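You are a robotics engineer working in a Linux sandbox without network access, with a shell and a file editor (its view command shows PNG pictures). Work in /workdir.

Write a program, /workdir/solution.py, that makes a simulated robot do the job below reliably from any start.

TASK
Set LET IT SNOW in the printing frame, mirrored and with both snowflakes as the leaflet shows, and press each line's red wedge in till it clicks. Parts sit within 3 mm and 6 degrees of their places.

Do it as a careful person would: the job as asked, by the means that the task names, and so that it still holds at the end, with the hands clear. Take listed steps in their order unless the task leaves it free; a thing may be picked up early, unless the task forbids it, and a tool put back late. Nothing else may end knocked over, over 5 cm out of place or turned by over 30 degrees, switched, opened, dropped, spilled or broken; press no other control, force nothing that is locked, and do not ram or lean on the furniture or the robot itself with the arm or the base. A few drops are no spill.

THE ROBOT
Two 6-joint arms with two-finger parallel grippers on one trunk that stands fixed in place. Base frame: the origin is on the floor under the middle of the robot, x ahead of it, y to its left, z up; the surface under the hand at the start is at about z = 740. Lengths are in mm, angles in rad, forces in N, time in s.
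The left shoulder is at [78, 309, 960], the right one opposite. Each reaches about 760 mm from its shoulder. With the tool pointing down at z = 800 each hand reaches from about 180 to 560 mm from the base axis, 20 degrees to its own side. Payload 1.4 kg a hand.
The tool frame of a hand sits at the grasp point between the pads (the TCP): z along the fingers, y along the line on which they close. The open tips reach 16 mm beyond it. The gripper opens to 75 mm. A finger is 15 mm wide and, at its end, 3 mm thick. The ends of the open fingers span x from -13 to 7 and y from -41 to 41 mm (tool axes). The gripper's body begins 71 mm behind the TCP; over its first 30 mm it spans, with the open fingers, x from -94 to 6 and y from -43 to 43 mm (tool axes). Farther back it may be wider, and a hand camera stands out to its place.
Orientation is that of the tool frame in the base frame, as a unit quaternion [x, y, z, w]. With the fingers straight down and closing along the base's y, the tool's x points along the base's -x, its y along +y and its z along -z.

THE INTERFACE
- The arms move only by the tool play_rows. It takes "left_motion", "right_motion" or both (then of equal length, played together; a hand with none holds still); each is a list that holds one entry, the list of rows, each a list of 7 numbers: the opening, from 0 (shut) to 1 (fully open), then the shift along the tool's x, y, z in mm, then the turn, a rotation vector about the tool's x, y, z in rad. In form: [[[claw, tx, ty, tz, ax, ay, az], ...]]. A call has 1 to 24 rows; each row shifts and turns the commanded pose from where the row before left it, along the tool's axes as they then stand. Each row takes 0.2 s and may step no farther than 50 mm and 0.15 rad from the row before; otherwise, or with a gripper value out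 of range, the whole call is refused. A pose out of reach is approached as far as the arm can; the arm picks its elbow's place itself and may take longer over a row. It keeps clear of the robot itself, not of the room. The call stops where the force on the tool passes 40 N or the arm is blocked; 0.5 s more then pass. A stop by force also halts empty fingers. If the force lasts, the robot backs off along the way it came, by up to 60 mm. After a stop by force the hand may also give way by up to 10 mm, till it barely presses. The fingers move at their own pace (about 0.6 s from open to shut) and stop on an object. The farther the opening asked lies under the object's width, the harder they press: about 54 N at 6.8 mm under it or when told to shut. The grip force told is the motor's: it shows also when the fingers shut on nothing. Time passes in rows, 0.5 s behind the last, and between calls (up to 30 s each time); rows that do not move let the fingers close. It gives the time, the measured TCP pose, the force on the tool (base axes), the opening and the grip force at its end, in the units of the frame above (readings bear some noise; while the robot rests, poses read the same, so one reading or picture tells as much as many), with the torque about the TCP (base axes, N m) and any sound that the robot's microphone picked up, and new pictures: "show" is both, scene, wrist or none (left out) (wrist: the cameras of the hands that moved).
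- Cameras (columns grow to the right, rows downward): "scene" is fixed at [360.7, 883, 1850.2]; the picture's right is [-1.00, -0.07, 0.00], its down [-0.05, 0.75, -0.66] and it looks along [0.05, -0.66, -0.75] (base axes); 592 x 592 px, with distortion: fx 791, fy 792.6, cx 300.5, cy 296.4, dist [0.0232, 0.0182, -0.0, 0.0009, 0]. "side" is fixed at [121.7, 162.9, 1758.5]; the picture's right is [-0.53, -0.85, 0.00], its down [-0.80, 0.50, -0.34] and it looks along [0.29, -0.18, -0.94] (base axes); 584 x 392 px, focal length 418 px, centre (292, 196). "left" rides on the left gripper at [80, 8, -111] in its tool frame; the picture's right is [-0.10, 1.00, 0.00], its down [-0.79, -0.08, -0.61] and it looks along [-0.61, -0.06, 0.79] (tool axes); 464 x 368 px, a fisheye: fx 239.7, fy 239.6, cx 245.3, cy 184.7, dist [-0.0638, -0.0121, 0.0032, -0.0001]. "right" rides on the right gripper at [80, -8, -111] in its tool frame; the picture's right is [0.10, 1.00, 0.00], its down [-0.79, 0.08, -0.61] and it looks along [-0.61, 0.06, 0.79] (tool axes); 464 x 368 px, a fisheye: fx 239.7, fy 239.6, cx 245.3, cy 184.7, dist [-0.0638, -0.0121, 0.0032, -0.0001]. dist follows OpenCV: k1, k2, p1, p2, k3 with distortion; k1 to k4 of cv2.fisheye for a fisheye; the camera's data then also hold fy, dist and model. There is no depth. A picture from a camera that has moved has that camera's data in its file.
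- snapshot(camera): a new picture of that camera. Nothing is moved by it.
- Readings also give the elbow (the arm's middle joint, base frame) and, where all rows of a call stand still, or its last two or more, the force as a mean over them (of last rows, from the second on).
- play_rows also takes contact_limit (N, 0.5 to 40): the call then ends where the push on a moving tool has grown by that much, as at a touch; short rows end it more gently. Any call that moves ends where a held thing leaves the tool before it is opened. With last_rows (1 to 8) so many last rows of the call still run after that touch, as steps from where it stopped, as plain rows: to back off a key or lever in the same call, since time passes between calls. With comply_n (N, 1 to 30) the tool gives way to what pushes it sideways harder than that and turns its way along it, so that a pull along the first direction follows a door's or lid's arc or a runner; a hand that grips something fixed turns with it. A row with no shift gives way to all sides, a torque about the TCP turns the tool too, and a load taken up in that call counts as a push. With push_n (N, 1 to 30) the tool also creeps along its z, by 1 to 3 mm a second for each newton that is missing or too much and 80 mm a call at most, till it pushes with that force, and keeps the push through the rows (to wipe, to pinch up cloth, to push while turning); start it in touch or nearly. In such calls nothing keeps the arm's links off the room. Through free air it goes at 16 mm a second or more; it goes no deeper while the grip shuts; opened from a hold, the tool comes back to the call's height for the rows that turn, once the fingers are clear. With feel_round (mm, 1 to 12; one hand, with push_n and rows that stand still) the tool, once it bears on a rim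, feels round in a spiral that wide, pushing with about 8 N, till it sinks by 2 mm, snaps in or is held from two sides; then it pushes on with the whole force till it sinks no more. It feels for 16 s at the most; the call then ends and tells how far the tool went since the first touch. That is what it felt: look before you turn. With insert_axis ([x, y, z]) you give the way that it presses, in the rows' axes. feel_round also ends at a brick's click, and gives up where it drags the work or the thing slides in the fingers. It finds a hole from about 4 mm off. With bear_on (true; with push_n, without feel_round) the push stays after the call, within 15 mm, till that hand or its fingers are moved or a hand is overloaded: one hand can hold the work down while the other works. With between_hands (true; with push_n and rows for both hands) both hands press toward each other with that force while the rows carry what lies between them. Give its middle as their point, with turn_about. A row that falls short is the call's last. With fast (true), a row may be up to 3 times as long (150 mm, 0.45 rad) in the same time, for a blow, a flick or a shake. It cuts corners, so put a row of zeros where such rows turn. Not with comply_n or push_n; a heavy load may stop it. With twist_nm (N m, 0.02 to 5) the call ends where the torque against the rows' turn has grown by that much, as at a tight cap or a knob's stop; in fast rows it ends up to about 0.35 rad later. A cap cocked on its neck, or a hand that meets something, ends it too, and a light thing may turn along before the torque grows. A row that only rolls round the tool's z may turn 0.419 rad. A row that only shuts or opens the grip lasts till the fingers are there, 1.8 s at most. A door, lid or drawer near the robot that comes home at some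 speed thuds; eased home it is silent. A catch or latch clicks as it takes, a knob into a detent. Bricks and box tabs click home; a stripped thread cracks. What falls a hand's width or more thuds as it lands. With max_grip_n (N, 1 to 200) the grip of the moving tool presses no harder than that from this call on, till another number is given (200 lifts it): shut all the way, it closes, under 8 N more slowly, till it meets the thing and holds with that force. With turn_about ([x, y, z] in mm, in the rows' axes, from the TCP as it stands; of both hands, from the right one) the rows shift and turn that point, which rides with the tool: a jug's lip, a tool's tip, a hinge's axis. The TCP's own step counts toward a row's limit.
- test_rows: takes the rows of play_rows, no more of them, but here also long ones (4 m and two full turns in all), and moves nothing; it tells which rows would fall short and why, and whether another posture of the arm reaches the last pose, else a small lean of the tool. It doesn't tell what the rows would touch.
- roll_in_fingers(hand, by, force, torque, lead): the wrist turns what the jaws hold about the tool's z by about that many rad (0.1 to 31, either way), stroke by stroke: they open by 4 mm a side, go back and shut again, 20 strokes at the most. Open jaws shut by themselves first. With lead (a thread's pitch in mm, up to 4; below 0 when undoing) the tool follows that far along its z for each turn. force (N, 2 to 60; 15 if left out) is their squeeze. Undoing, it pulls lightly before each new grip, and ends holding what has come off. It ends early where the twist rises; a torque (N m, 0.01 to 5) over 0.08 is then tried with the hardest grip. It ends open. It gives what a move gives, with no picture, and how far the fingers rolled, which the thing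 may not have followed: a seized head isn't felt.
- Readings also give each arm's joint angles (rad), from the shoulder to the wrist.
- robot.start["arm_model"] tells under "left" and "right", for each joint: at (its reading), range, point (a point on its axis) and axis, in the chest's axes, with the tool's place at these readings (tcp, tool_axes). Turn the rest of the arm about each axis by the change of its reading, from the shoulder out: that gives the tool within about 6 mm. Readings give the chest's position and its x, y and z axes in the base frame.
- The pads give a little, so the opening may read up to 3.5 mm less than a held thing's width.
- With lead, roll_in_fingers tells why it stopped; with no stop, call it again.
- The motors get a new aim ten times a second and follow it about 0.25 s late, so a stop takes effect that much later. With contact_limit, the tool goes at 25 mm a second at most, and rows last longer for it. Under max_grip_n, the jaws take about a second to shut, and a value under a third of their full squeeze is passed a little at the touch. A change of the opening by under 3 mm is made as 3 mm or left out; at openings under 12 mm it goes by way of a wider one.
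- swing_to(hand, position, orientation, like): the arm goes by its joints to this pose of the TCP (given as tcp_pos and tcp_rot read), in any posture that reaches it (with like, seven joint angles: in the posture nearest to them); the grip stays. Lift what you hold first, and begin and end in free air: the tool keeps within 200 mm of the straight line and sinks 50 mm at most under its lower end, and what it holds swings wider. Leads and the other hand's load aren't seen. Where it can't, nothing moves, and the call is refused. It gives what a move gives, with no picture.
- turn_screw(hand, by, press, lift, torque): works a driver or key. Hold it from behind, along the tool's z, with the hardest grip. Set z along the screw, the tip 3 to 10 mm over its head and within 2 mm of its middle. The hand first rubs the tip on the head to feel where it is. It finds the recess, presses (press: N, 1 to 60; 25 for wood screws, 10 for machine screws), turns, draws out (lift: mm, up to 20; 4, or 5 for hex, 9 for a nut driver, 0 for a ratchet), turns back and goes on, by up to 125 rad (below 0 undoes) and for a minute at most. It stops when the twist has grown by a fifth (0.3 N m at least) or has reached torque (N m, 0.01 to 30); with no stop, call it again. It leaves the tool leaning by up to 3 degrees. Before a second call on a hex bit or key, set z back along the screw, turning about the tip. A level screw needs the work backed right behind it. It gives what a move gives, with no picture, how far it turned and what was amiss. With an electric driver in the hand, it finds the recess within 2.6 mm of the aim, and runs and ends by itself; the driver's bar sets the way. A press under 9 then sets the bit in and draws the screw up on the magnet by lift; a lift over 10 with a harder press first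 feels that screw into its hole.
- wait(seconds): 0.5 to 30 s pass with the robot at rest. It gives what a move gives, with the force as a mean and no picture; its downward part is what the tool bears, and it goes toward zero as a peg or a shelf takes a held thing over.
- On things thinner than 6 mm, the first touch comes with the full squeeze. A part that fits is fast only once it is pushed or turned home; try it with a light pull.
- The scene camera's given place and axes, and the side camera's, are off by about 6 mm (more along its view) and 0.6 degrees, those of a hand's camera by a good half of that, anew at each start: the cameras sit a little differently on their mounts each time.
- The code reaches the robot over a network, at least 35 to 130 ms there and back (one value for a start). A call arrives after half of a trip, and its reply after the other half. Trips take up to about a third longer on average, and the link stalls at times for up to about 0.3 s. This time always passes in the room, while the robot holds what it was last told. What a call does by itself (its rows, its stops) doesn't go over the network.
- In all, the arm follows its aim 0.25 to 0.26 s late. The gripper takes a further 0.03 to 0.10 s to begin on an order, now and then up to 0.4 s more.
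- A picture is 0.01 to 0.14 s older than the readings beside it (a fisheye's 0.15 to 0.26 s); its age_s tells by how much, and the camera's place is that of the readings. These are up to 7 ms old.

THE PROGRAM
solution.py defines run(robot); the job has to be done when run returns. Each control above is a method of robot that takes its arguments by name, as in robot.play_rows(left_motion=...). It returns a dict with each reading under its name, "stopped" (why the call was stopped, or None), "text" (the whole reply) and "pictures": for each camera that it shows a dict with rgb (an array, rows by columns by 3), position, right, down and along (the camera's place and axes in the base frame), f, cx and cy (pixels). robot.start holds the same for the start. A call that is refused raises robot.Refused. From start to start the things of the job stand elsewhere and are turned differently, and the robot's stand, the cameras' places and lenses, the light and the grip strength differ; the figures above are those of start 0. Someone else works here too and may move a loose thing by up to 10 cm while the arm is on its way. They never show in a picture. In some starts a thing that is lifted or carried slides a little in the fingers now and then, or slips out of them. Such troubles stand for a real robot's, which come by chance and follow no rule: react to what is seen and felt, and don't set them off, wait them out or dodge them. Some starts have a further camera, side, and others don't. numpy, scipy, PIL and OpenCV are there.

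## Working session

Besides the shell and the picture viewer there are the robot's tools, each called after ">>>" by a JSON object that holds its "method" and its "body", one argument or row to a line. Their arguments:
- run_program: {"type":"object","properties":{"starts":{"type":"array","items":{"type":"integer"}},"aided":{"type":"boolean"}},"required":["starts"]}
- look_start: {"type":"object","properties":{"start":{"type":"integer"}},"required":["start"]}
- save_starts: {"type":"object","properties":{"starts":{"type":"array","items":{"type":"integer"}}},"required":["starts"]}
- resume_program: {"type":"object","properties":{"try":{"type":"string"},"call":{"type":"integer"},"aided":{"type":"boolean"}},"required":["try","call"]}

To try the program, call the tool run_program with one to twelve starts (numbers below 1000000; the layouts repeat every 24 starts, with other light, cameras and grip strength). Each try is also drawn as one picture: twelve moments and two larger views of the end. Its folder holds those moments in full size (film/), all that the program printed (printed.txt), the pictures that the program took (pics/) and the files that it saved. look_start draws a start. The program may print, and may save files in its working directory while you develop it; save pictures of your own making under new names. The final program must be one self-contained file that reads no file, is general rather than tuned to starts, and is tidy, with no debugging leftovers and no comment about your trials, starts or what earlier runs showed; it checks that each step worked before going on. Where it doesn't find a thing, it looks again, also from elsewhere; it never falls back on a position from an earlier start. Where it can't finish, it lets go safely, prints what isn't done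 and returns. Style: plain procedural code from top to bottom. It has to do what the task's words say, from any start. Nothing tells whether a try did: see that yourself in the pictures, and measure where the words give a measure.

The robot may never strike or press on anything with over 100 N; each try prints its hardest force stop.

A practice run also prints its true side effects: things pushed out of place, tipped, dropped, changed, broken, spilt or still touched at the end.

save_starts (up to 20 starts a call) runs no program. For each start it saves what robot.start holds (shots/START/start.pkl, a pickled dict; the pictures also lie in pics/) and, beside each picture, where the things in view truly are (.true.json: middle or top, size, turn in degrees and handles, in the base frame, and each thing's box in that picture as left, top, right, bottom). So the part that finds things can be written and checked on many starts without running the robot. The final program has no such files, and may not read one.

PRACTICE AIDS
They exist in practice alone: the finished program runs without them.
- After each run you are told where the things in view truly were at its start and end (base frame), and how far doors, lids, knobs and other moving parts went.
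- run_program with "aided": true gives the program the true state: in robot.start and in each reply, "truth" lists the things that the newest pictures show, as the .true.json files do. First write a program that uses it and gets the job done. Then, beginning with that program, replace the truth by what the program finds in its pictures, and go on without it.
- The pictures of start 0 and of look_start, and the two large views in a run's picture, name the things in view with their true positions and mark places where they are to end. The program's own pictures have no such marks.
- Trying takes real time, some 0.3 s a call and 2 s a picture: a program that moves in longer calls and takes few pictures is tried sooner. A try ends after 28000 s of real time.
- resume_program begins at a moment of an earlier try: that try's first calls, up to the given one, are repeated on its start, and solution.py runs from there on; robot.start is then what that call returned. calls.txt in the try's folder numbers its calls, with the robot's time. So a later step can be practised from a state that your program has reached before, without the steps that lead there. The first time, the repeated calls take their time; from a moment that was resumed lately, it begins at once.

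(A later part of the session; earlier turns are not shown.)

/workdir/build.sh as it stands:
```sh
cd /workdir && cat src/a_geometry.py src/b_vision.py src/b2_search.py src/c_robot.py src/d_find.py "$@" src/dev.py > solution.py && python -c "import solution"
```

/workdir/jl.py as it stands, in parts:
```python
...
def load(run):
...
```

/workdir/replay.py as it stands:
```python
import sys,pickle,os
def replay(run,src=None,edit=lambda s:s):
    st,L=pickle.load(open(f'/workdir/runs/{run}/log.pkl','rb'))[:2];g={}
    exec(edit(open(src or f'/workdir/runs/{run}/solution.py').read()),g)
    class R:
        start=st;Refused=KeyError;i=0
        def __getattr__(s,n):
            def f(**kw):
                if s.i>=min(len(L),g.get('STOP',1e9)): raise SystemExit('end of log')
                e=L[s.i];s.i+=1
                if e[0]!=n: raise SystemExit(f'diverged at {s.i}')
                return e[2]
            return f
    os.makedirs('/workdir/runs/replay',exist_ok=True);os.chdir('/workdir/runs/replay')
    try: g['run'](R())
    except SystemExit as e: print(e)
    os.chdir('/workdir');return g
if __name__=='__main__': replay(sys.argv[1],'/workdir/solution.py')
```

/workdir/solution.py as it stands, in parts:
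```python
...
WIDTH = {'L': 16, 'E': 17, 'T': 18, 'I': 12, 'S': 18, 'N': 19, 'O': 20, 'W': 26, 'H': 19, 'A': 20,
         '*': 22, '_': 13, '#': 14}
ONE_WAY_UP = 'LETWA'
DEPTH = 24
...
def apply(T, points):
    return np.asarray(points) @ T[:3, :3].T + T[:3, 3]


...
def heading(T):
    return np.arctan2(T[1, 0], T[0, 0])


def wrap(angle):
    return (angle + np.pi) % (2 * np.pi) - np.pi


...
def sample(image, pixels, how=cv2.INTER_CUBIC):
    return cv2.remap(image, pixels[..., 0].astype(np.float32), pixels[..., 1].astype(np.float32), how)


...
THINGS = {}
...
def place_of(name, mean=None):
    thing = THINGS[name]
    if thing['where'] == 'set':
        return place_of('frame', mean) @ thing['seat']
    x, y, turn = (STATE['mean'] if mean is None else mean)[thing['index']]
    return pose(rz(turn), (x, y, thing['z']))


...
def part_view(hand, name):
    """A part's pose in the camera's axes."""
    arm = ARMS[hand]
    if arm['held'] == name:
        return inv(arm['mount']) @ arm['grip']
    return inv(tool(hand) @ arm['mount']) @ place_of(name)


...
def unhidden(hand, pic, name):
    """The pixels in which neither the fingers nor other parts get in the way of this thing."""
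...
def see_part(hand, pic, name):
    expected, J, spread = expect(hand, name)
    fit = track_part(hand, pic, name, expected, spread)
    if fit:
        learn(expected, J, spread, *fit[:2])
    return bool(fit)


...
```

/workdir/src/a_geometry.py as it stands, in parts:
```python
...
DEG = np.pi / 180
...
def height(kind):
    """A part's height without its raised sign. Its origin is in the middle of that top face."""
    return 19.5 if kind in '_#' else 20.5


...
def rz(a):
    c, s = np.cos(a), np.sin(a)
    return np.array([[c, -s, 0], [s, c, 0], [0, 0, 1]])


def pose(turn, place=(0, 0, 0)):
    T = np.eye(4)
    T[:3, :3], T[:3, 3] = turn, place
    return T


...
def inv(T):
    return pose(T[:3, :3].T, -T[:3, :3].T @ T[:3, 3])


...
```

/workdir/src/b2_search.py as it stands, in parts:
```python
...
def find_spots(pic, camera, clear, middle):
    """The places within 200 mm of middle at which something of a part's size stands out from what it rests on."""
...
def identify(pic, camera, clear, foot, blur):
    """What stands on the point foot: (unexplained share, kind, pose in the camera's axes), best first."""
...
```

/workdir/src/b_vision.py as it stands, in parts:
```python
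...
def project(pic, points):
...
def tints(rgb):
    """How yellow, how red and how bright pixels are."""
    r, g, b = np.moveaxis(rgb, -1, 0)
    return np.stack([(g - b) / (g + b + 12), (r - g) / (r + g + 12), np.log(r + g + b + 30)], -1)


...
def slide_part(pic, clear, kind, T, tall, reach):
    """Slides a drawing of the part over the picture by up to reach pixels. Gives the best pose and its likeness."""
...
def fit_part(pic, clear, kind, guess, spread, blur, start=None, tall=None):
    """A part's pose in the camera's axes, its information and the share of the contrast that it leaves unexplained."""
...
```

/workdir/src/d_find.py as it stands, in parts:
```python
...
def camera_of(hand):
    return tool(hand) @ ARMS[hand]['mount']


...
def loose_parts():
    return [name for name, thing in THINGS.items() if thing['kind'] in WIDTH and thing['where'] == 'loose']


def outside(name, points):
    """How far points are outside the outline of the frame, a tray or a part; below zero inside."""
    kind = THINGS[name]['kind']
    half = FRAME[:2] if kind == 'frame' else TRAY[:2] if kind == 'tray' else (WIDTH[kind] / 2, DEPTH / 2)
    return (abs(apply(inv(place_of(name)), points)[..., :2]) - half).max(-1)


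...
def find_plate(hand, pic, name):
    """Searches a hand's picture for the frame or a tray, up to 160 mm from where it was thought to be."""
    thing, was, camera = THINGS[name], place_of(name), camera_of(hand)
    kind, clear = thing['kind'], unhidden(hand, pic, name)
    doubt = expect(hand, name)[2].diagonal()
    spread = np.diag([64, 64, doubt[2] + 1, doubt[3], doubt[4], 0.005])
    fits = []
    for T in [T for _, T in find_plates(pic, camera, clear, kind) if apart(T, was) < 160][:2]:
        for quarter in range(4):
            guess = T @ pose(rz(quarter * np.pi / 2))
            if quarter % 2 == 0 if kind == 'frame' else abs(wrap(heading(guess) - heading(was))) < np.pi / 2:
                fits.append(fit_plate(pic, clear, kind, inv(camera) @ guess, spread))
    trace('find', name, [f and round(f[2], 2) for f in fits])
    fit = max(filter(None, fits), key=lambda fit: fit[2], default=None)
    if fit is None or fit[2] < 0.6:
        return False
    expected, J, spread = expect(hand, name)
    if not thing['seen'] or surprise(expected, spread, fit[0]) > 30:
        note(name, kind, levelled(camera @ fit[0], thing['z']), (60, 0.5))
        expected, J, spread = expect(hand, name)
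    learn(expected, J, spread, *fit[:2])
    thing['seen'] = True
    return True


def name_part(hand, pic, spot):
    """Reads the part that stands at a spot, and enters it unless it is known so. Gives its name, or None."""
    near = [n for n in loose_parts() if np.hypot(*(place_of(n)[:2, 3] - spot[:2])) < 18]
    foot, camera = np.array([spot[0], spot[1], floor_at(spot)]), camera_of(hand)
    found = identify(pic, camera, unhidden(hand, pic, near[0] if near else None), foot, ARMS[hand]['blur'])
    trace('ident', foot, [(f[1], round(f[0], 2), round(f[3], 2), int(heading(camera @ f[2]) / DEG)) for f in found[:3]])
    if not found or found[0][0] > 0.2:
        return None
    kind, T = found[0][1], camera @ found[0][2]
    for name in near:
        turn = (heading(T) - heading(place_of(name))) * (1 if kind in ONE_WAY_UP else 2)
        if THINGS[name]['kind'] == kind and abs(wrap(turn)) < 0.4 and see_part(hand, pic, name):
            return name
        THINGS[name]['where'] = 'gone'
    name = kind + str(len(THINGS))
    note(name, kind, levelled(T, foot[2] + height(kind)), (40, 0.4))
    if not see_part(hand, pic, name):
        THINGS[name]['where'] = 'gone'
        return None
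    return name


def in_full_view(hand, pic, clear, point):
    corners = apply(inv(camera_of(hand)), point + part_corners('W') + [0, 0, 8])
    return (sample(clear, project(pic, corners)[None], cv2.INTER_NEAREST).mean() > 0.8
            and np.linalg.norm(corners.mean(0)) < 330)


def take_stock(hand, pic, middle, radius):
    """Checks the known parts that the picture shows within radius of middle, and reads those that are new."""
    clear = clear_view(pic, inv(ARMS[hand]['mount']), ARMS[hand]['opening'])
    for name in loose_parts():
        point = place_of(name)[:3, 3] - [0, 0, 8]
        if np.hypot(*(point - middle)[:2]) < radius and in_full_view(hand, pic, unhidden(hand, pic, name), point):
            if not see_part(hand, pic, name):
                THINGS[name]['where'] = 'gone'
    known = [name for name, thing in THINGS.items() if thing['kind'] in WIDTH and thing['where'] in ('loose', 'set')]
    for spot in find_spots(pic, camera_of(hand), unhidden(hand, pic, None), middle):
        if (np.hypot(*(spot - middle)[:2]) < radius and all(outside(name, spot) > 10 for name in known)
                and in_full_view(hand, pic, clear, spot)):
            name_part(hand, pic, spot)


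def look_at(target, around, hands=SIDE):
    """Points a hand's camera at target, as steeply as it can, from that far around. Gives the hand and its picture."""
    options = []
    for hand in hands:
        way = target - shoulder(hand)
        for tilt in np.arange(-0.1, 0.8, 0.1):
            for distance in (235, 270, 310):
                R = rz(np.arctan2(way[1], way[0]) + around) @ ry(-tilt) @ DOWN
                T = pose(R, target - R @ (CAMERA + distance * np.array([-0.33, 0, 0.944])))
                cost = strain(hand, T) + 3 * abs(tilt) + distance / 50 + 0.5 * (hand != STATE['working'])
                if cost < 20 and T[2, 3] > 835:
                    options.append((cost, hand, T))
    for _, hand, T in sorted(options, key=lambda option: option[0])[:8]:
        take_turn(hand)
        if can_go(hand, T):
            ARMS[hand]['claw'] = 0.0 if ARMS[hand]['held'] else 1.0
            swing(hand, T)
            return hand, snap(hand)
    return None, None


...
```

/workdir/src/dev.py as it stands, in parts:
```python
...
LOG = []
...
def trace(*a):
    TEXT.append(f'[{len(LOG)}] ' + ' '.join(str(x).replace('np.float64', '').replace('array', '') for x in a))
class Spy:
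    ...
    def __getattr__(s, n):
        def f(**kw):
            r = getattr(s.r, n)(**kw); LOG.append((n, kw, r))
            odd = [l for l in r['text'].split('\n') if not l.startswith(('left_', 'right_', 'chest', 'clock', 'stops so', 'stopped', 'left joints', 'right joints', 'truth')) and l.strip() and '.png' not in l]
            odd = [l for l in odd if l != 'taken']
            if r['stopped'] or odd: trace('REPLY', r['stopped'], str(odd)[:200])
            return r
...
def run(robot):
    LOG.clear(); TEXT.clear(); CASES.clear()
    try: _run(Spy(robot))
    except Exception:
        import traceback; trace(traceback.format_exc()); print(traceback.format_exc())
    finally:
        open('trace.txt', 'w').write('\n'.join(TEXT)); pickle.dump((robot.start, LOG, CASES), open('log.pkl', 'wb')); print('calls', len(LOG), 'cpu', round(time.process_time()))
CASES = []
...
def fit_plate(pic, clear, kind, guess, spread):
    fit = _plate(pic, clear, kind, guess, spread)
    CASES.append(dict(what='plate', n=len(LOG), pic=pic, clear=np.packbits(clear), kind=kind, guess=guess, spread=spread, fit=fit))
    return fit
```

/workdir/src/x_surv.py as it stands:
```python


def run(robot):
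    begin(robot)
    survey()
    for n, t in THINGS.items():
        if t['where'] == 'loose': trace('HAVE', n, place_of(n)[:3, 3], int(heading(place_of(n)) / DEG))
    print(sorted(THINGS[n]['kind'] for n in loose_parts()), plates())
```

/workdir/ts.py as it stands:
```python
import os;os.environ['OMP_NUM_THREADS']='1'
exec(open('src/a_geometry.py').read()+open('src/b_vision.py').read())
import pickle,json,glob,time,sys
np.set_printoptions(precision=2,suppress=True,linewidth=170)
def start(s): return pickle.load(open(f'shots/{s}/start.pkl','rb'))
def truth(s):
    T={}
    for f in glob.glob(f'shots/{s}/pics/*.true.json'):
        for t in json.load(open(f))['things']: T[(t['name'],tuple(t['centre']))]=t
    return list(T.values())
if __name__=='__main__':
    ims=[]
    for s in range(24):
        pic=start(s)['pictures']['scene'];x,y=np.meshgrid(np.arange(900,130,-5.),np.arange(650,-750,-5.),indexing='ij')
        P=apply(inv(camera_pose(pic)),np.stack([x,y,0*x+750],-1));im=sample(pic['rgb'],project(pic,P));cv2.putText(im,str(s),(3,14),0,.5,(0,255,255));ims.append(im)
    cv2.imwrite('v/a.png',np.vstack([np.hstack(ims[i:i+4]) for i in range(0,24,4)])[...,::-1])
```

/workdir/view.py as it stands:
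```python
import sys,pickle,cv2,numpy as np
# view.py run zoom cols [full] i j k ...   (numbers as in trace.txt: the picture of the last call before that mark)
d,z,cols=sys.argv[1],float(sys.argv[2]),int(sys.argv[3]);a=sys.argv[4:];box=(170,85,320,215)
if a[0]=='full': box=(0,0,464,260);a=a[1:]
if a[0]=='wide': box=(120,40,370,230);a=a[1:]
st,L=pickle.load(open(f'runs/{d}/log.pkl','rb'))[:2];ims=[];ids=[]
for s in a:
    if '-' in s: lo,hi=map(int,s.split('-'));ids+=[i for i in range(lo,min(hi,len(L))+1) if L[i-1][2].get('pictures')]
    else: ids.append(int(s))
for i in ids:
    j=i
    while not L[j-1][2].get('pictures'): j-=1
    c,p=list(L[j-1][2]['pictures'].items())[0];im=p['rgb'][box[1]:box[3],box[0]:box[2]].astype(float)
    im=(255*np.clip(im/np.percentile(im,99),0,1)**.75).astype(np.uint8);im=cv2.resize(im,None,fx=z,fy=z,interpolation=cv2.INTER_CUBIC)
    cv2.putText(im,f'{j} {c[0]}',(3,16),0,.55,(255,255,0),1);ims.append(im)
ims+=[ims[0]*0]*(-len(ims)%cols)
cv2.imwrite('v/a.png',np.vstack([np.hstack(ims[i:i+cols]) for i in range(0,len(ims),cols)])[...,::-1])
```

```bash
cd /workdir && grep -E "likely|find|ident|HAVE|REPLY|plate" runs/012_start12/trace.txt | cut -c1-170
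```

```text
[17] likely frame [500.03  10.04 757.  ] 3.46 10
[17] likely frame [795.66  68.06 757.  ] 1.03 7
[17] likely frame [204.54  53.45 757.  ] 0.35 3
[18] REPLY None ['every row is in reach']
[20] find frame [(0.88), (0.65)]
[21] REPLY None ['every row is in reach']
[23] plate frame ((0.87), (0.6), ([ 2.12, -0.85,  0.96, -0.29, -0.12,  0.09]))
[24] REPLY None ['every row is in reach']
[26] plate frame ((0.86), (1.6), ([0.3 , 0.52, 0.75, 0.35, 0.2 , 0.27]))
[26] likely tray [ 450.   -243.72  749.  ] 2.82 9
[26] likely tray [462.29 269.54 749.  ] 1.7 6
[26] likely tray [-243.67 -434.    749.  ] 0.3 2
[27] REPLY None ['every row is in reach']
[29] find tray 1 [(0.86)]
[29] ident [ 406.88 -223.05  744.  ] [('T', 0.02, 0.82, -100), ('T', 0.08, 0.64, 79), ('I', 0.09, 0.58, 79)]
[29] ident [ 464.88 -241.05  744.  ] [('*', 0.04, 0.72, 80), ('*', 0.18, 0.59, 141), ('W', 0.28, 0.59, 170)]
[29] ident [ 416.88 -177.05  744.  ] [('O', 0.02, 0.83, 76), ('O', 0.08, 0.75, 167), ('O', 0.08, 0.71, -11)]
[29] ident [ 396.88 -277.05  744.  ] [('T', 0.02, 0.78, -101), ('T', 0.12, 0.52, 78), ('I', 0.16, 0.54, 79)]
[29] ident [ 474.88 -189.05  744.  ] [('L', 0.02, 0.81, -103), ('E', 0.1, 0.75, -104), ('I', 0.15, 0.71, 75)]
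[29] ident [ 522.88 -251.05  744.  ] [('S', 0.04, 0.73, 74), ('E', 0.27, 0.66, 74), ('E', 0.29, 0.63, -104)]
[29] ident [ 532.88 -201.05  744.  ] [('H', 0.03, 0.8, 77), ('N', 0.17, 0.78, 77), ('T', 0.23, 0.69, 163)]
[29] ident [ 504.88 -301.05  744.  ] [('#', 0.03, 0.74, 79), ('#', 0.03, 0.61, 79), ('#', 0.07, 0.57, -13)]
[29] ident [ 392.88 -141.05  744.  ] []
[29] ident [ 536.88 -335.05  744.  ] []
[29] ident [ 568.88 -179.05  744.  ] []
[30] REPLY None ['every row is in reach']
[32] plate tray 1 ((0.9), (5.1), ([-2.08, -2.66,  2.43, -0.31, -0.27, -0.72]))
[32] ident [ 536.56 -332.35  744.  ] []
[32] ident [ 388.56 -140.35  744.  ] []
[32] ident [ 460.56 -256.35  744.  ] [('T', 0.06, 0.46, -104), ('L', 0.06, 0.46, 76)]
[32] ident [ 564.56 -172.35  744.  ] []
[32] ident [ 532.56 -164.35  744.  ] []
[33] REPLY None ['every row is in reach']
[35] plate tray 1 ((0.86), (3.0), ([ 2.14,  2.18, -0.63,  0.14,  0.14,  0.08]))
[35] ident [ 536.41 -323.31  744.  ] []
[35] ident [ 358.41 -291.31  744.  ] []
[35] ident [ 562.41 -163.31  744.  ] []
[35] ident [ 464.41 -313.31  744.  ] []
[35] ident [ 552.41 -259.31  744.  ] []
[35] ident [ 430.41 -307.31  744.  ] []
[37] REPLY None ['every row is in reach']
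[39] find tray 2 [(0.93)]
[39] ident [379.32 280.09 744.  ] [('#', 0.01, 0.78, 79), ('#', 0.02, 0.53, 79), ('#', 0.17, 0.47, 97)]
[39] ident [449.32 318.09 744.  ] [('N', 0.03, 0.8, 76), ('H', 0.26, 0.7, 76), ('A', 0.27, 0.59, -117)]
[39] ident [373.32 224.09 744.  ] [('_', 0.02, 0.76, 81), ('_', 0.02, 0.52, 82), ('_', 0.03, 0.52, 80)]
[39] ident [499.32 258.09 744.  ] [('W', 0.04, 0.76, -9), ('N', 0.29, 0.6, 171), ('N', 0.29, 0.58, -8)]
[39] ident [439.32 268.09 744.  ] [('E', 0.08, 0.73, 77), ('E', 0.2, 0.53, -102), ('I', 0.27, 0.51, 167)]
[39] ident [431.32 220.09 744.  ] [('*', 0.04, 0.75, 77), ('W', 0.25, 0.59, -11), ('W', 0.27, 0.59, 167)]
[39] ident [489.32 208.09 744.  ] [('A', 0.03, 0.8, -99), ('W', 0.3, 0.68, 75), ('A', 0.33, 0.71, 17)]
[39] ident [335.32 202.09 744.  ] []
[39] ident [365.32 368.09 744.  ] []
[40] REPLY None ['every row is in reach']
[42] plate tray 2 ((0.91), (10.9), ([-2.1 , -3.57, -2.89,  0.37, -0.09, -0.53]))
[42] ident [381.52 370.23 744.  ] []
[42] ident [517.52 288.23 744.  ] [('I', 0.07, 0.7, -15), ('I', 0.07, 0.77, 164), ('T', 0.24, 0.71, -13)]
[42] ident [551.52 306.23 744.  ] []
[43] REPLY None ['every row is in reach']
[45] plate tray 2 ((0.92), (1.2), ([-1.12, -1.14,  0.07, -0.05, -0.11,  0.04]))
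[45] ident [434.77 244.51 744.  ] [('L', 0.06, 0.49, 12), ('E', 0.06, 0.52, -4), ('L', 0.06, 0.5, -10)]
[45] ident [546.77 324.51 744.  ] []
[45] ident [328.77 218.51 744.  ] []
[45] ident [502.77 170.51 744.  ] []
[45] HAVE frame [508.74  28.97 757.  ] 107
[45] HAVE tray 1 [ 463.4  -232.49  749.  ] 80
[45] HAVE T2 [ 401.63 -218.1   764.5 ] -98
[45] HAVE *3 [ 463.69 -229.3   764.5 ] 82
[45] HAVE O4 [ 411.32 -163.9   764.5 ] 78
[45] HAVE T5 [ 391.95 -272.4   764.5 ] -100
[45] HAVE L6 [ 473.3  -175.11  764.5 ] -102
[45] HAVE S7 [ 525.78 -240.42  764.5 ] 77
[45] HAVE H8 [ 535.16 -186.2   764.5 ] 79
[45] HAVE #9 [ 516.54 -294.95  763.5 ] 79
[45] HAVE T10 [ 463.9  -231.35  764.5 ] -98
[45] HAVE tray 2 [439.48 270.22 749.  ] 74
[45] HAVE #12 [382.23 288.18 763.5 ] 73
[45] HAVE N13 [459.58 323.73 764.5 ] 70
[45] HAVE _14 [366.02 233.55 763.5 ] 75
[45] HAVE W15 [503.8  251.94 764.5 ] -15
[45] HAVE E16 [443.78 269.9  764.5 ] 71
[45] HAVE *17 [428.03 215.66 764.5 ] 71
[45] HAVE A18 [488.42 198.38 764.5 ] -104
[45] HAVE I19 [519.15 305.44 764.5 ] -13
[45] HAVE L20 [437.05 223.85 764.5 ] 32
```

```bash
cd /workdir && grep -E "likely|find|ident|REPLY|plate" runs/012_start4/trace.txt | grep -v "\[\]$" | grep -v "every row" | cut -c1-170; python view.py 012_start4 1.1 3 full 20 29 32 39 42 45
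```

```text
[17] likely frame [ 481.97 -336.26  757.  ] 2.76 8
[17] likely frame [974. 178. 757.] 0.64 2
[17] likely frame [ 741.1  -417.62  757.  ] 0.63 4
[17] likely frame [706. 310. 757.] 0.28 1
[20] find frame [(0.9), (0.73)]
[23] plate frame ((0.92), (1.2), ([-1.46,  0.61, -0.82,  0.42,  0.32, -0.22]))
[26] plate frame ((0.86), (1.6), ([ 2.98,  0.37, -0.25, -0.02, -0.36,  0.31]))
[26] likely tray [ 684.24 -147.93  749.  ] 2.41 8
[26] likely tray [ 289.37 -510.15  749.  ] 1.26 4
[26] likely tray [1150.  414.  749.] 0.12 1
[29] find tray 1 [(0.9), (0.81)]
[29] ident [658.82 -99.15 744.  ] [('#', 0.01, 0.83, 31), ('#', 0.01, 0.7, 29), ('#', 0.01, 0.69, 38)]
[29] ident [ 608.82 -131.15  744.  ] [('_', 0.01, 0.81, 35), ('I', 0.01, 0.66, 35), ('L', 0.01, 0.66, 35)]
[29] ident [ 644.82 -183.15  744.  ] [('*', 0.05, 0.83, 30), ('*', 0.27, 0.79, 117), ('W', 0.28, 0.74, 120)]
[29] ident [ 666.82 -231.15  744.  ] [('A', 0.03, 0.73, -145), ('*', 0.27, 0.72, 31), ('A', 0.3, 0.71, 114)]
[29] ident [ 688.82 -153.15  744.  ] [('E', 0.02, 0.81, 31), ('L', 0.14, 0.79, 30), ('L', 0.14, 0.74, 31)]
[29] ident [ 720.82 -129.15  744.  ] [('N', 0.08, 0.73, 30), ('A', 0.17, 0.73, 112), ('A', 0.2, 0.74, 28)]
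[32] plate tray 1 ((0.89), (5.7), ([ 0.07, -2.35,  4.83, -0.35, -0.6 ,  0.05]))
[32] ident [ 716.37 -222.48  744.  ] [('W', 0.02, 0.84, -58), ('*', 0.22, 0.81, 33), ('A', 0.25, 0.8, 31)]
[32] ident [ 740.37 -202.48  744.  ] [('L', 0.27, 0.49, 121), ('I', 0.43, 0.46, 70)]
[35] plate tray 1 ((0.85), (15.7), ([ 3.23,  3.98, -0.09,  0.59, -0.36,  1.08]))
[35] ident [ 659.61 -274.68  744.  ] [('#', 0.1, 0.46, 140), ('#', 0.11, 0.49, 113), ('L', 0.15, 0.5, -17)]
[39] find tray 2 [(0.88)]
[39] ident [ 226.31 -473.28  744.  ] [('T', 0.02, 0.75, -121), ('T', 0.11, 0.49, 57), ('I', 0.12, 0.54, 58)]
[39] ident [ 256.31 -429.28  744.  ] [('O', 0.02, 0.77, 55), ('O', 0.02, 0.59, 55), ('O', 0.03, 0.57, 54)]
[39] ident [ 270.31 -503.28  744.  ] [('_', 0.15, 0.57, 148), ('L', 0.15, 0.58, -32), ('E', 0.15, 0.59, -32)]
[39] ident [ 322.31 -539.28  744.  ] [('S', 0.02, 0.67, 55), ('E', 0.16, 0.65, 54), ('E', 0.19, 0.63, -125)]
[39] ident [ 302.31 -463.28  744.  ] [('L', 0.02, 0.76, -127), ('E', 0.08, 0.67, -127), ('H', 0.1, 0.58, 53)]
[39] ident [ 350.31 -497.28  744.  ] [('H', 0.02, 0.75, 55), ('N', 0.11, 0.73, 55), ('E', 0.12, 0.71, -124)]
[39] ident [ 194.31 -517.28  744.  ] [('T', 0.02, 0.8, -123), ('I', 0.15, 0.65, 57), ('T', 0.17, 0.62, 57)]
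[42] plate tray 2 ((0.89), (10.2), ([-1.78, -3.88,  1.98, -0.22,  0.54,  0.29]))
[42] ident [ 295.4  -587.58  744.  ] [('#', 0.01, 0.87, 57), ('#', 0.01, 0.54, 57), ('#', 0.01, 0.61, 54)]
[42] ident [ 255.4  -525.58  744.  ] [('L', 0.04, 0.49, -27)]
[42] ident [ 251.4  -555.58  744.  ] [('E', 0.05, 0.47, -30), ('L', 0.05, 0.5, -29)]
[45] plate tray 2 ((0.89), (8.5), ([ 2.17, -5.22,  0.99, -0.8 , -0.36,  0.46]))
[45] ident [ 282.05 -605.16  744.  ] [('I', 0.2, 0.46, 60)]
```

View /workdir/v/a.png

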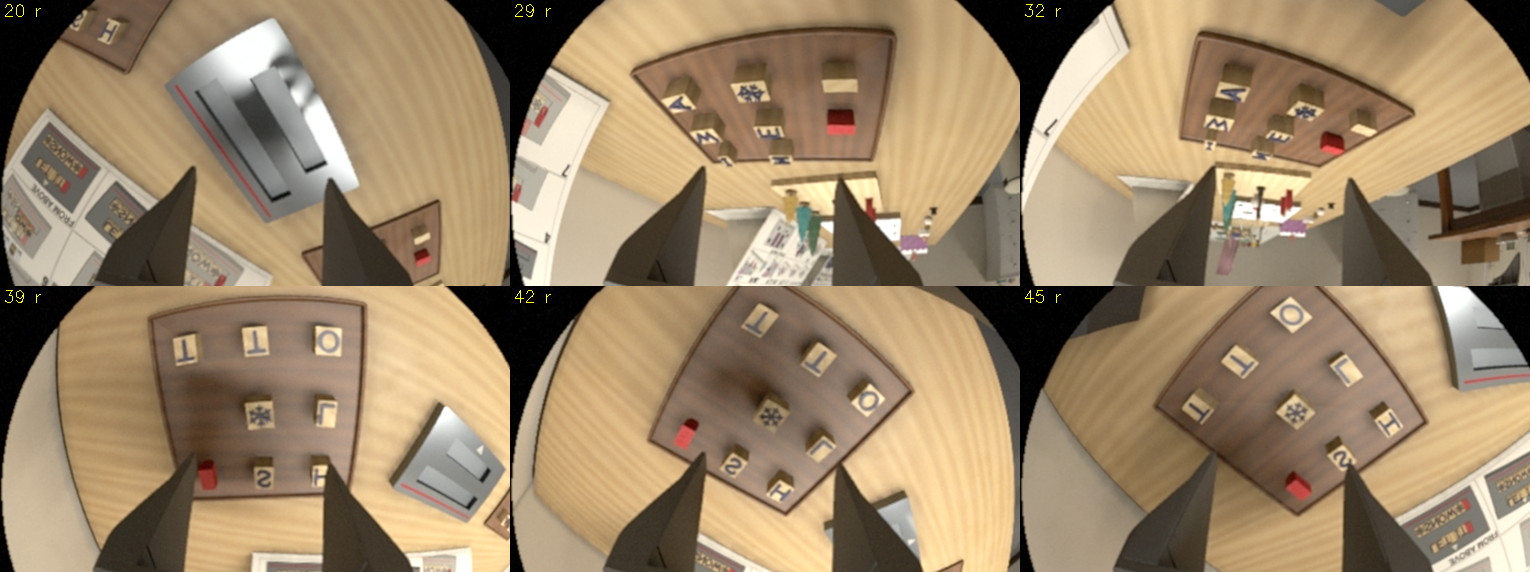

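```bash
cd /workdir && cat > ti.py <<'E'
import os;os.environ['OMP_NUM_THREADS']='1'
from replay import *
import numpy as np
def edit(s): return s.replace("def name_part(hand, pic, spot):","IDS=[]\n_id=identify\ndef identify(*a):\n    r=_id(*a);IDS.append((len(LOG),a,r));return r\ndef name_part(hand, pic, spot):")
run=sys.argv[1];g=replay(run,None,edit);pickle.dump(g['IDS'],open(f'v/ids_{run}.pkl','wb'))
E
python ti.py 012_start4 & python ti.py 012_start12; wait; cat > ti2.py <<'E'
from ts import *
exec(open('src/b2_search.py').read())
I=pickle.load(open('v/ids_012_start4.pkl','rb'))
n,(pic,camera,clear,foot,blur),r=[i for i in I if i[0]==39 and abs(i[1][3][0]-270)<2][0]
for kind in '*_LO':
    print(kind,[round(slide_part(pic,clear,kind,inv(camera)@pose(rz(t*DEG),foot+[0,0,height(kind)]),height(kind),8)[1],2) for t in range(0,180,12)])
T=inv(camera)@pose(rz(57*DEG),foot+[0,0,20.5]);u,v=np.int32(project(pic,T[:3,3]));print(u,v,blur)
T,l=slide_part(pic,clear,'*',T,20.5,8);print(l,fit_part(pic,clear,'*',T,np.diag(np.array([4,4,1.5,.03,.03,.14])**2),blur)[2])
t=tints(pic['rgb'][v-16:v+17:3,u-16:u+17:3].astype(float));print(np.int32(100*t[...,0]));print(clear[v-16:v+17:3,u-16:u+17:3].mean())
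E
python ti2.py
```

```text
['#', '#', '#', '*', 'A', 'E', 'E', 'H', 'L', 'L', 'N', 'O', 'S', 'T', 'T', 'W', '_', '_'] ['frame', 'tray 1', 'tray 2']
calls 45 cpu 91
['#', '#', '*', '*', 'A', 'E', 'H', 'I', 'L', 'L', 'N', 'O', 'S', 'T', 'T', 'T', 'W', '_'] ['frame', 'tray 1', 'tray 2']
calls 45 cpu 105
* [0.44, 0.42, 0.42, 0.42, 0.46, 0.47, 0.47, 0.47, 0.43, 0.4, 0.42, 0.47, 0.53, 0.51, 0.47]
_ [0.44, 0.39, 0.38, 0.32, 0.31, 0.32, 0.35, 0.34, 0.31, 0.35, 0.41, 0.48, 0.57, 0.56, 0.49]
L [0.48, 0.43, 0.44, 0.46, 0.45, 0.43, 0.41, 0.39, 0.36, 0.32, 0.3, 0.35, 0.4, 0.38, 0.29]
O [0.38, 0.36, 0.34, 0.35, 0.37, 0.38, 0.38, 0.38, 0.37, 0.35, 0.36, 0.42, 0.48, 0.46, 0.43]
233 105 1.0879185312463644
0.46403658390045166 0.03031720114377284
[[13 14 11 10 11  9 11  9 10 10 11]
 [13 12 12 11  9 10 11 10 10 11 10]
 [12 13 11 11 10 11 10 11 10 11  8]
 [15 16 14 14 15 14 16 15 16 16 12]
 [19 20 21 24 24 23 25 25 27 29 16]
 [19 23 35 36 33 28 25 24 23 22 16]
 [21 23 18 17 17 15 16 15 16 18 16]
 [15 21 19 20 18 16 10 15 15 15 16]
 [14 21 16 16 14 13  4 10  7 10 13]
 [13 13 18 12  5  9  0  3  3  7 12]
 [13 12 21 14 11  7 -1 -2  1  5 13]]
1.0
```

```bash
cd /workdir && python - <<'E'
s=open('src/b2_search.py').read()
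a=s.index('def identify(')
s=s[:a]+'''def share_shown(pic, clear, kind, T):
    """How much of a part, at T in the camera's axes, lies in the clear pixels."""
    grid = np.random.default_rng(0).uniform([-0.5, -0.5, -1], [0.5, 0.5, 0], (1, 150, 3))
    points = apply(T, grid * [WIDTH[kind], DEPTH, height(kind)])
    return sample(clear, project(pic, points), cv2.INTER_NEAREST).mean()


def identify(pic, camera, clear, foot, blur):
    """The kind of part that stands near the point foot and its pose in the camera's axes, or None."""
    tries = []
    for kind in WIDTH:
        for turn in np.arange(0, 360 if kind in ONE_WAY_UP else 180, 12) * DEG:
            guess = inv(camera) @ pose(rz(turn), foot + [0, 0, height(kind)])
            T, likeness = slide_part(pic, clear, kind, guess, height(kind), 13)
            tries.append((likeness, kind, turn, T))
    spread = np.diag(np.array([4, 4, 1.5, 2 * DEG, 2 * DEG, 8 * DEG]) ** 2)
    tried, found = [], []
    for likeness, kind, turn, T in sorted(tries, key=lambda t: -t[0]):
        if likeness < 0.5 or len(tried) == 8:
            break
        if not any(kind == k and abs(wrap((turn - t) * (1 if k in ONE_WAY_UP else 2))) < 0.6 for k, t in tried):
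            tried.append((kind, turn))
            fit = fit_part(pic, clear, kind, T, spread, blur)
            if fit:
                found.append((fit[2], slide_part(pic, clear, kind, fit[0], height(kind), 1)[1], kind, fit[0]))
    found.sort(key=lambda f: f[0] - 0.3 * f[1])
    trace('ident', foot, [(f[2], round(f[0], 2), round(f[1], 2), int(heading(camera @ f[3]) / DEG), round(share_shown(pic, clear, *f[2:]), 2)) for f in found[:3]])
    if found and found[0][0] < 0.15 and found[0][1] > 0.6 and share_shown(pic, clear, *found[0][2:]) > 0.8:
        return found[0][2:]
    return None
'''
open('src/b2_search.py','w').write(s)
s=open('src/d_find.py').read()
s=s.replace("""    trace('ident', foot, [(f[1], round(f[0], 2), round(f[3], 2), int(heading(camera @ f[2]) / DEG)) for f in found[:3]])
    if not found or found[0][0] > 0.2:
        return None
    kind, T = found[0][1], camera @ found[0][2]
""","""    if found is None:
        return None
    kind, T = found[0], camera @ found[1]
""")
s=s.replace("""        for quarter in range(4):
            guess = T @ pose(rz(quarter * np.pi / 2))
            if quarter % 2 == 0 if kind == 'frame' else abs(wrap(heading(guess) - heading(was))) < np.pi / 2:
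                fits.append(fit_plate(pic, clear, kind, inv(camera) @ guess, spread))
""","""        for turn in heading(T) - heading(was) + np.array([0, np.pi if kind == 'frame' else np.pi / 2]):
            guess = pose(was[:3, :3] @ rz(turn if kind == 'frame' else wrap(2 * turn) / 2), T[:3, 3])
            fits.append(fit_plate(pic, clear, kind, inv(camera) @ guess, spread))
""")
a=s.index('def in_full_view(');b=s.index('def look_at(')
s=s[:a]+'''def take_stock(hand, pic, middle, radius):
    """Checks the known parts that the picture shows within radius of middle, and reads those that are new."""
    camera = camera_of(hand)

    def in_sight(point):
        return np.hypot(*(point - middle)[:2]) < radius and np.linalg.norm(point - camera[:3, 3]) < 350

    for name in loose_parts():
        shown = share_shown(pic, unhidden(hand, pic, name), THINGS[name]['kind'], part_view(hand, name))
        if in_sight(place_of(name)[:3, 3]) and shown > 0.8 and not see_part(hand, pic, name):
            THINGS[name]['where'] = 'gone'
    for spot in find_spots(pic, camera, unhidden(hand, pic, None), middle):
        known = [name for name, thing in THINGS.items() if thing['kind'] in WIDTH and thing['where'] in ('loose', 'set')]
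        if in_sight(spot) and all(outside(name, spot) > 12 for name in known):
            name_part(hand, pic, spot)


'''+s[b:]
open('src/d_find.py','w').write(s)
s=open('src/dev.py').read()
s=s.replace("if l != 'taken']","if l not in ('taken', 'every row is in reach')]")
open('src/dev.py','w').write(s)
E
bash build.sh src/x_surv.py; cat > rp.py <<'E'
import os;os.environ['OMP_NUM_THREADS']='1'
from replay import *
run=sys.argv[1];g=replay(run,'/workdir/solution.py',lambda s:s.replace("open('trace.txt', 'w')",f"open('/workdir/v/{run}.txt', 'w')").replace("pickle.dump((robot.start, LOG, CASES), open('log.pkl', 'wb'));",""))
E
python rp.py 012_start4 & python rp.py 012_start12; wait; grep -h -E "ident|find" v/012_start4.txt v/012_start12.txt | grep -v "\[\]$" | cut -c1-150
```

```text
['#', '#', '*', '*', 'A', 'E', 'H', 'I', 'L', 'N', 'O', 'S', 'T', 'T', 'W', '_'] ['frame', 'tray 1', 'tray 2']
calls 45 cpu 99
['#', '#', '*', '*', 'A', 'E', 'H', 'I', 'L', 'N', 'O', 'S', 'T', 'T', 'W', '_'] ['frame', 'tray 1', 'tray 2']
calls 45 cpu 130
[20] find frame [(0.9), (0.73)]
[29] find tray 1 [(0.9), (0.81)]
[29] ident [658.82 -99.15 744.  ] [('#', 0.01, 0.82, 30, (1.0)), ('#', 0.01, 0.81, 34, (1.0)), ('#', 0.01, 0.81, 31, (1.0))]
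[29] ident [ 608.82 -131.15  744.  ] [('_', 0.01, 0.82, 35, (1.0)), ('_', 0.01, 0.82, 35, (1.0)), ('_', 0.01, 0.81, 35, (1.0))]
[29] ident [ 644.82 -183.15  744.  ] [('*', 0.05, 0.84, 30, (1.0)), ('*', 0.05, 0.84, 30, (1.0)), ('*', 0.27, 0.79, 117, (1.0))]
[29] ident [ 666.82 -231.15  744.  ] [('A', 0.03, 0.83, -145, (1.0)), ('*', 0.28, 0.79, 31, (1.0)), ('A', 0.3, 0.76, 114, (1.0))]
[29] ident [ 688.82 -153.15  744.  ] [('E', 0.02, 0.82, 31, (1.0)), ('L', 0.14, 0.8, 30, (1.0)), ('L', 0.14, 0.79, 31, (1.0))]
[29] ident [ 720.82 -129.15  744.  ] [('N', 0.08, 0.74, 30, (0.99)), ('S', 0.15, 0.74, 112, (0.95)), ('A', 0.17, 0.74, 112, (0.95))]
[32] ident [ 716.37 -210.51  744.  ] [('W', 0.02, 0.84, -58, (0.99)), ('*', 0.22, 0.82, 33, (0.97)), ('A', 0.22, 0.8, 30, (0.95))]
[32] ident [ 796.37 -194.51  744.  ] [('I', 0.06, 0.72, 123, (0.83)), ('E', 0.19, 0.64, -56, (0.9)), ('E', 0.21, 0.67, 127, (0.87))]
[35] ident [ 659.35 -274.27  744.  ] [('H', 0.08, 0.58, 136, (1.0)), ('N', 0.08, 0.58, 136, (1.0)), ('W', 0.08, 0.58, -39, (1.0))]
[39] find tray 2 [(0.88), (0.76)]
[39] ident [ 227.35 -472.17  744.  ] [('T', 0.01, 0.78, -121, (1.0)), ('I', 0.12, 0.61, 59, (1.0)), ('L', 0.17, 0.56, 59, (1.0))]
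[39] ident [ 257.35 -430.17  744.  ] [('O', 0.02, 0.81, 55, (1.0)), ('O', 0.02, 0.81, 55, (1.0)), ('O', 0.03, 0.81, 55, (1.0))]
[39] ident [ 271.35 -502.17  744.  ] [('*', 0.03, 0.75, 58, (1.0)), ('E', 0.15, 0.61, -32, (1.0)), ('*', 0.17, 0.65, 148, (1.0))]
[39] ident [ 323.35 -538.17  744.  ] [('S', 0.02, 0.72, 55, (1.0)), ('E', 0.17, 0.67, 54, (1.0)), ('E', 0.2, 0.67, -124, (1.0))]
[39] ident [ 303.35 -462.17  744.  ] [('L', 0.02, 0.78, -126, (1.0)), ('E', 0.08, 0.68, -126, (1.0)), ('I', 0.09, 0.6, 143, (1.0))]
[39] ident [ 351.35 -496.17  744.  ] [('H', 0.02, 0.77, 56, (0.58)), ('H', 0.02, 0.76, 56, (0.58)), ('N', 0.11, 0.74, 56, (0.58))]
[39] ident [ 195.35 -516.17  744.  ] [('T', 0.02, 0.81, -123, (1.0)), ('I', 0.14, 0.66, 56, (1.0)), ('T', 0.17, 0.62, 57, (1.0))]
[39] ident [ 307.35 -592.17  744.  ] [('#', 0.01, 0.83, 56, (1.0)), ('#', 0.01, 0.83, 56, (1.0)), ('#', 0.01, 0.83, 56, (1.0))]
[42] ident [ 258.51 -522.53  744.  ] [('E', 0.02, 0.55, -30, (0.71)), ('L', 0.02, 0.53, -21, (0.72)), ('H', 0.05, 0.5, 99, (0.41))]
[42] ident [ 352.51 -496.53  744.  ] [('H', 0.01, 0.78, 55, (1.0)), ('H', 0.01, 0.78, 55, (1.0)), ('N', 0.08, 0.74, 55, (1.0))]
[20] find frame [(0.88), (0.65)]
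[29] find tray 1 [(0.86), (0.72)]
[29] ident [ 406.88 -223.05  744.  ] [('T', 0.02, 0.8, -100, (1.0)), ('T', 0.08, 0.62, 79, (1.0)), ('I', 0.09, 0.56, 79, (1.0))]
[29] ident [ 464.88 -241.05  744.  ] [('*', 0.04, 0.73, 80, (1.0)), ('*', 0.04, 0.73, 80, (1.0)), ('*', 0.17, 0.59, 20, (1.0))]
[29] ident [ 416.88 -177.05  744.  ] [('O', 0.01, 0.83, 76, (1.0)), ('O', 0.02, 0.83, 76, (1.0)), ('O', 0.08, 0.72, 167, (1.0))]
[29] ident [ 396.88 -277.05  744.  ] [('T', 0.02, 0.8, -101, (1.0)), ('T', 0.12, 0.53, 78, (1.0)), ('I', 0.16, 0.61, 79, (1.0))]
[29] ident [ 474.88 -189.05  744.  ] [('L', 0.02, 0.82, -103, (1.0)), ('E', 0.1, 0.75, -104, (1.0)), ('I', 0.15, 0.71, 75, (1.0))]
[29] ident [ 522.88 -251.05  744.  ] [('S', 0.04, 0.74, 74, (1.0)), ('E', 0.27, 0.66, 74, (1.0)), ('E', 0.29, 0.64, -104, (1.0))]
[29] ident [ 532.88 -201.05  744.  ] [('H', 0.03, 0.82, 77, (1.0)), ('N', 0.16, 0.77, 77, (1.0)), ('T', 0.23, 0.69, 163, (1.0))]
[29] ident [ 504.88 -301.05  744.  ] [('#', 0.02, 0.84, 80, (0.54)), ('#', 0.03, 0.85, 79, (0.55)), ('#', 0.03, 0.84, 74, (0.61))]
[32] ident [ 510.6  -304.37  744.  ] [('#', 0.01, 0.86, 78, (1.0)), ('#', 0.01, 0.86, 78, (1.0)), ('#', 0.02, 0.84, 81, (1.0))]
[39] find tray 2 [(0.93), (0.81)]
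[39] ident [379.32 280.09 744.  ] [('#', 0.01, 0.8, 79, (1.0)), ('#', 0.01, 0.8, 79, (1.0)), ('#', 0.02, 0.8, 79, (1.0))]
[39] ident [449.32 318.09 744.  ] [('N', 0.03, 0.81, 76, (1.0)), ('H', 0.26, 0.75, 76, (1.0)), ('A', 0.27, 0.61, -117, (1.0))]
[39] ident [373.32 224.09 744.  ] [('_', 0.02, 0.78, 81, (1.0)), ('_', 0.02, 0.77, 81, (1.0)), ('_', 0.02, 0.77, 81, (1.0))]
[39] ident [499.32 258.09 744.  ] [('W', 0.04, 0.79, -9, (1.0)), ('N', 0.29, 0.64, 171, (1.0)), ('E', 0.35, 0.64, -94, (1.0))]
[39] ident [439.32 268.09 744.  ] [('E', 0.08, 0.77, 77, (1.0)), ('E', 0.2, 0.57, -102, (1.0)), ('S', 0.29, 0.63, 76, (1.0))]
[39] ident [431.32 220.09 744.  ] [('*', 0.04, 0.77, 77, (1.0)), ('*', 0.04, 0.77, 77, (1.0)), ('*', 0.18, 0.65, 16, (1.0))]
[39] ident [489.32 208.09 744.  ] [('A', 0.03, 0.82, -99, (0.97)), ('W', 0.3, 0.68, 75, (0.87)), ('A', 0.33, 0.7, 16, (0.97))]
[42] ident [513.51 300.23 744.  ] [('I', 0.07, 0.77, 164, (1.0)), ('I', 0.07, 0.77, 164, (1.0)), ('T', 0.24, 0.71, 168, (1.0))]
[45] ident [438.77 236.52 744.  ] [('T', 0.05, 0.53, -142, (0.34)), ('E', 0.06, 0.54, 42, (0.52)), ('L', 0.06, 0.53, 35, (0.36))]
```

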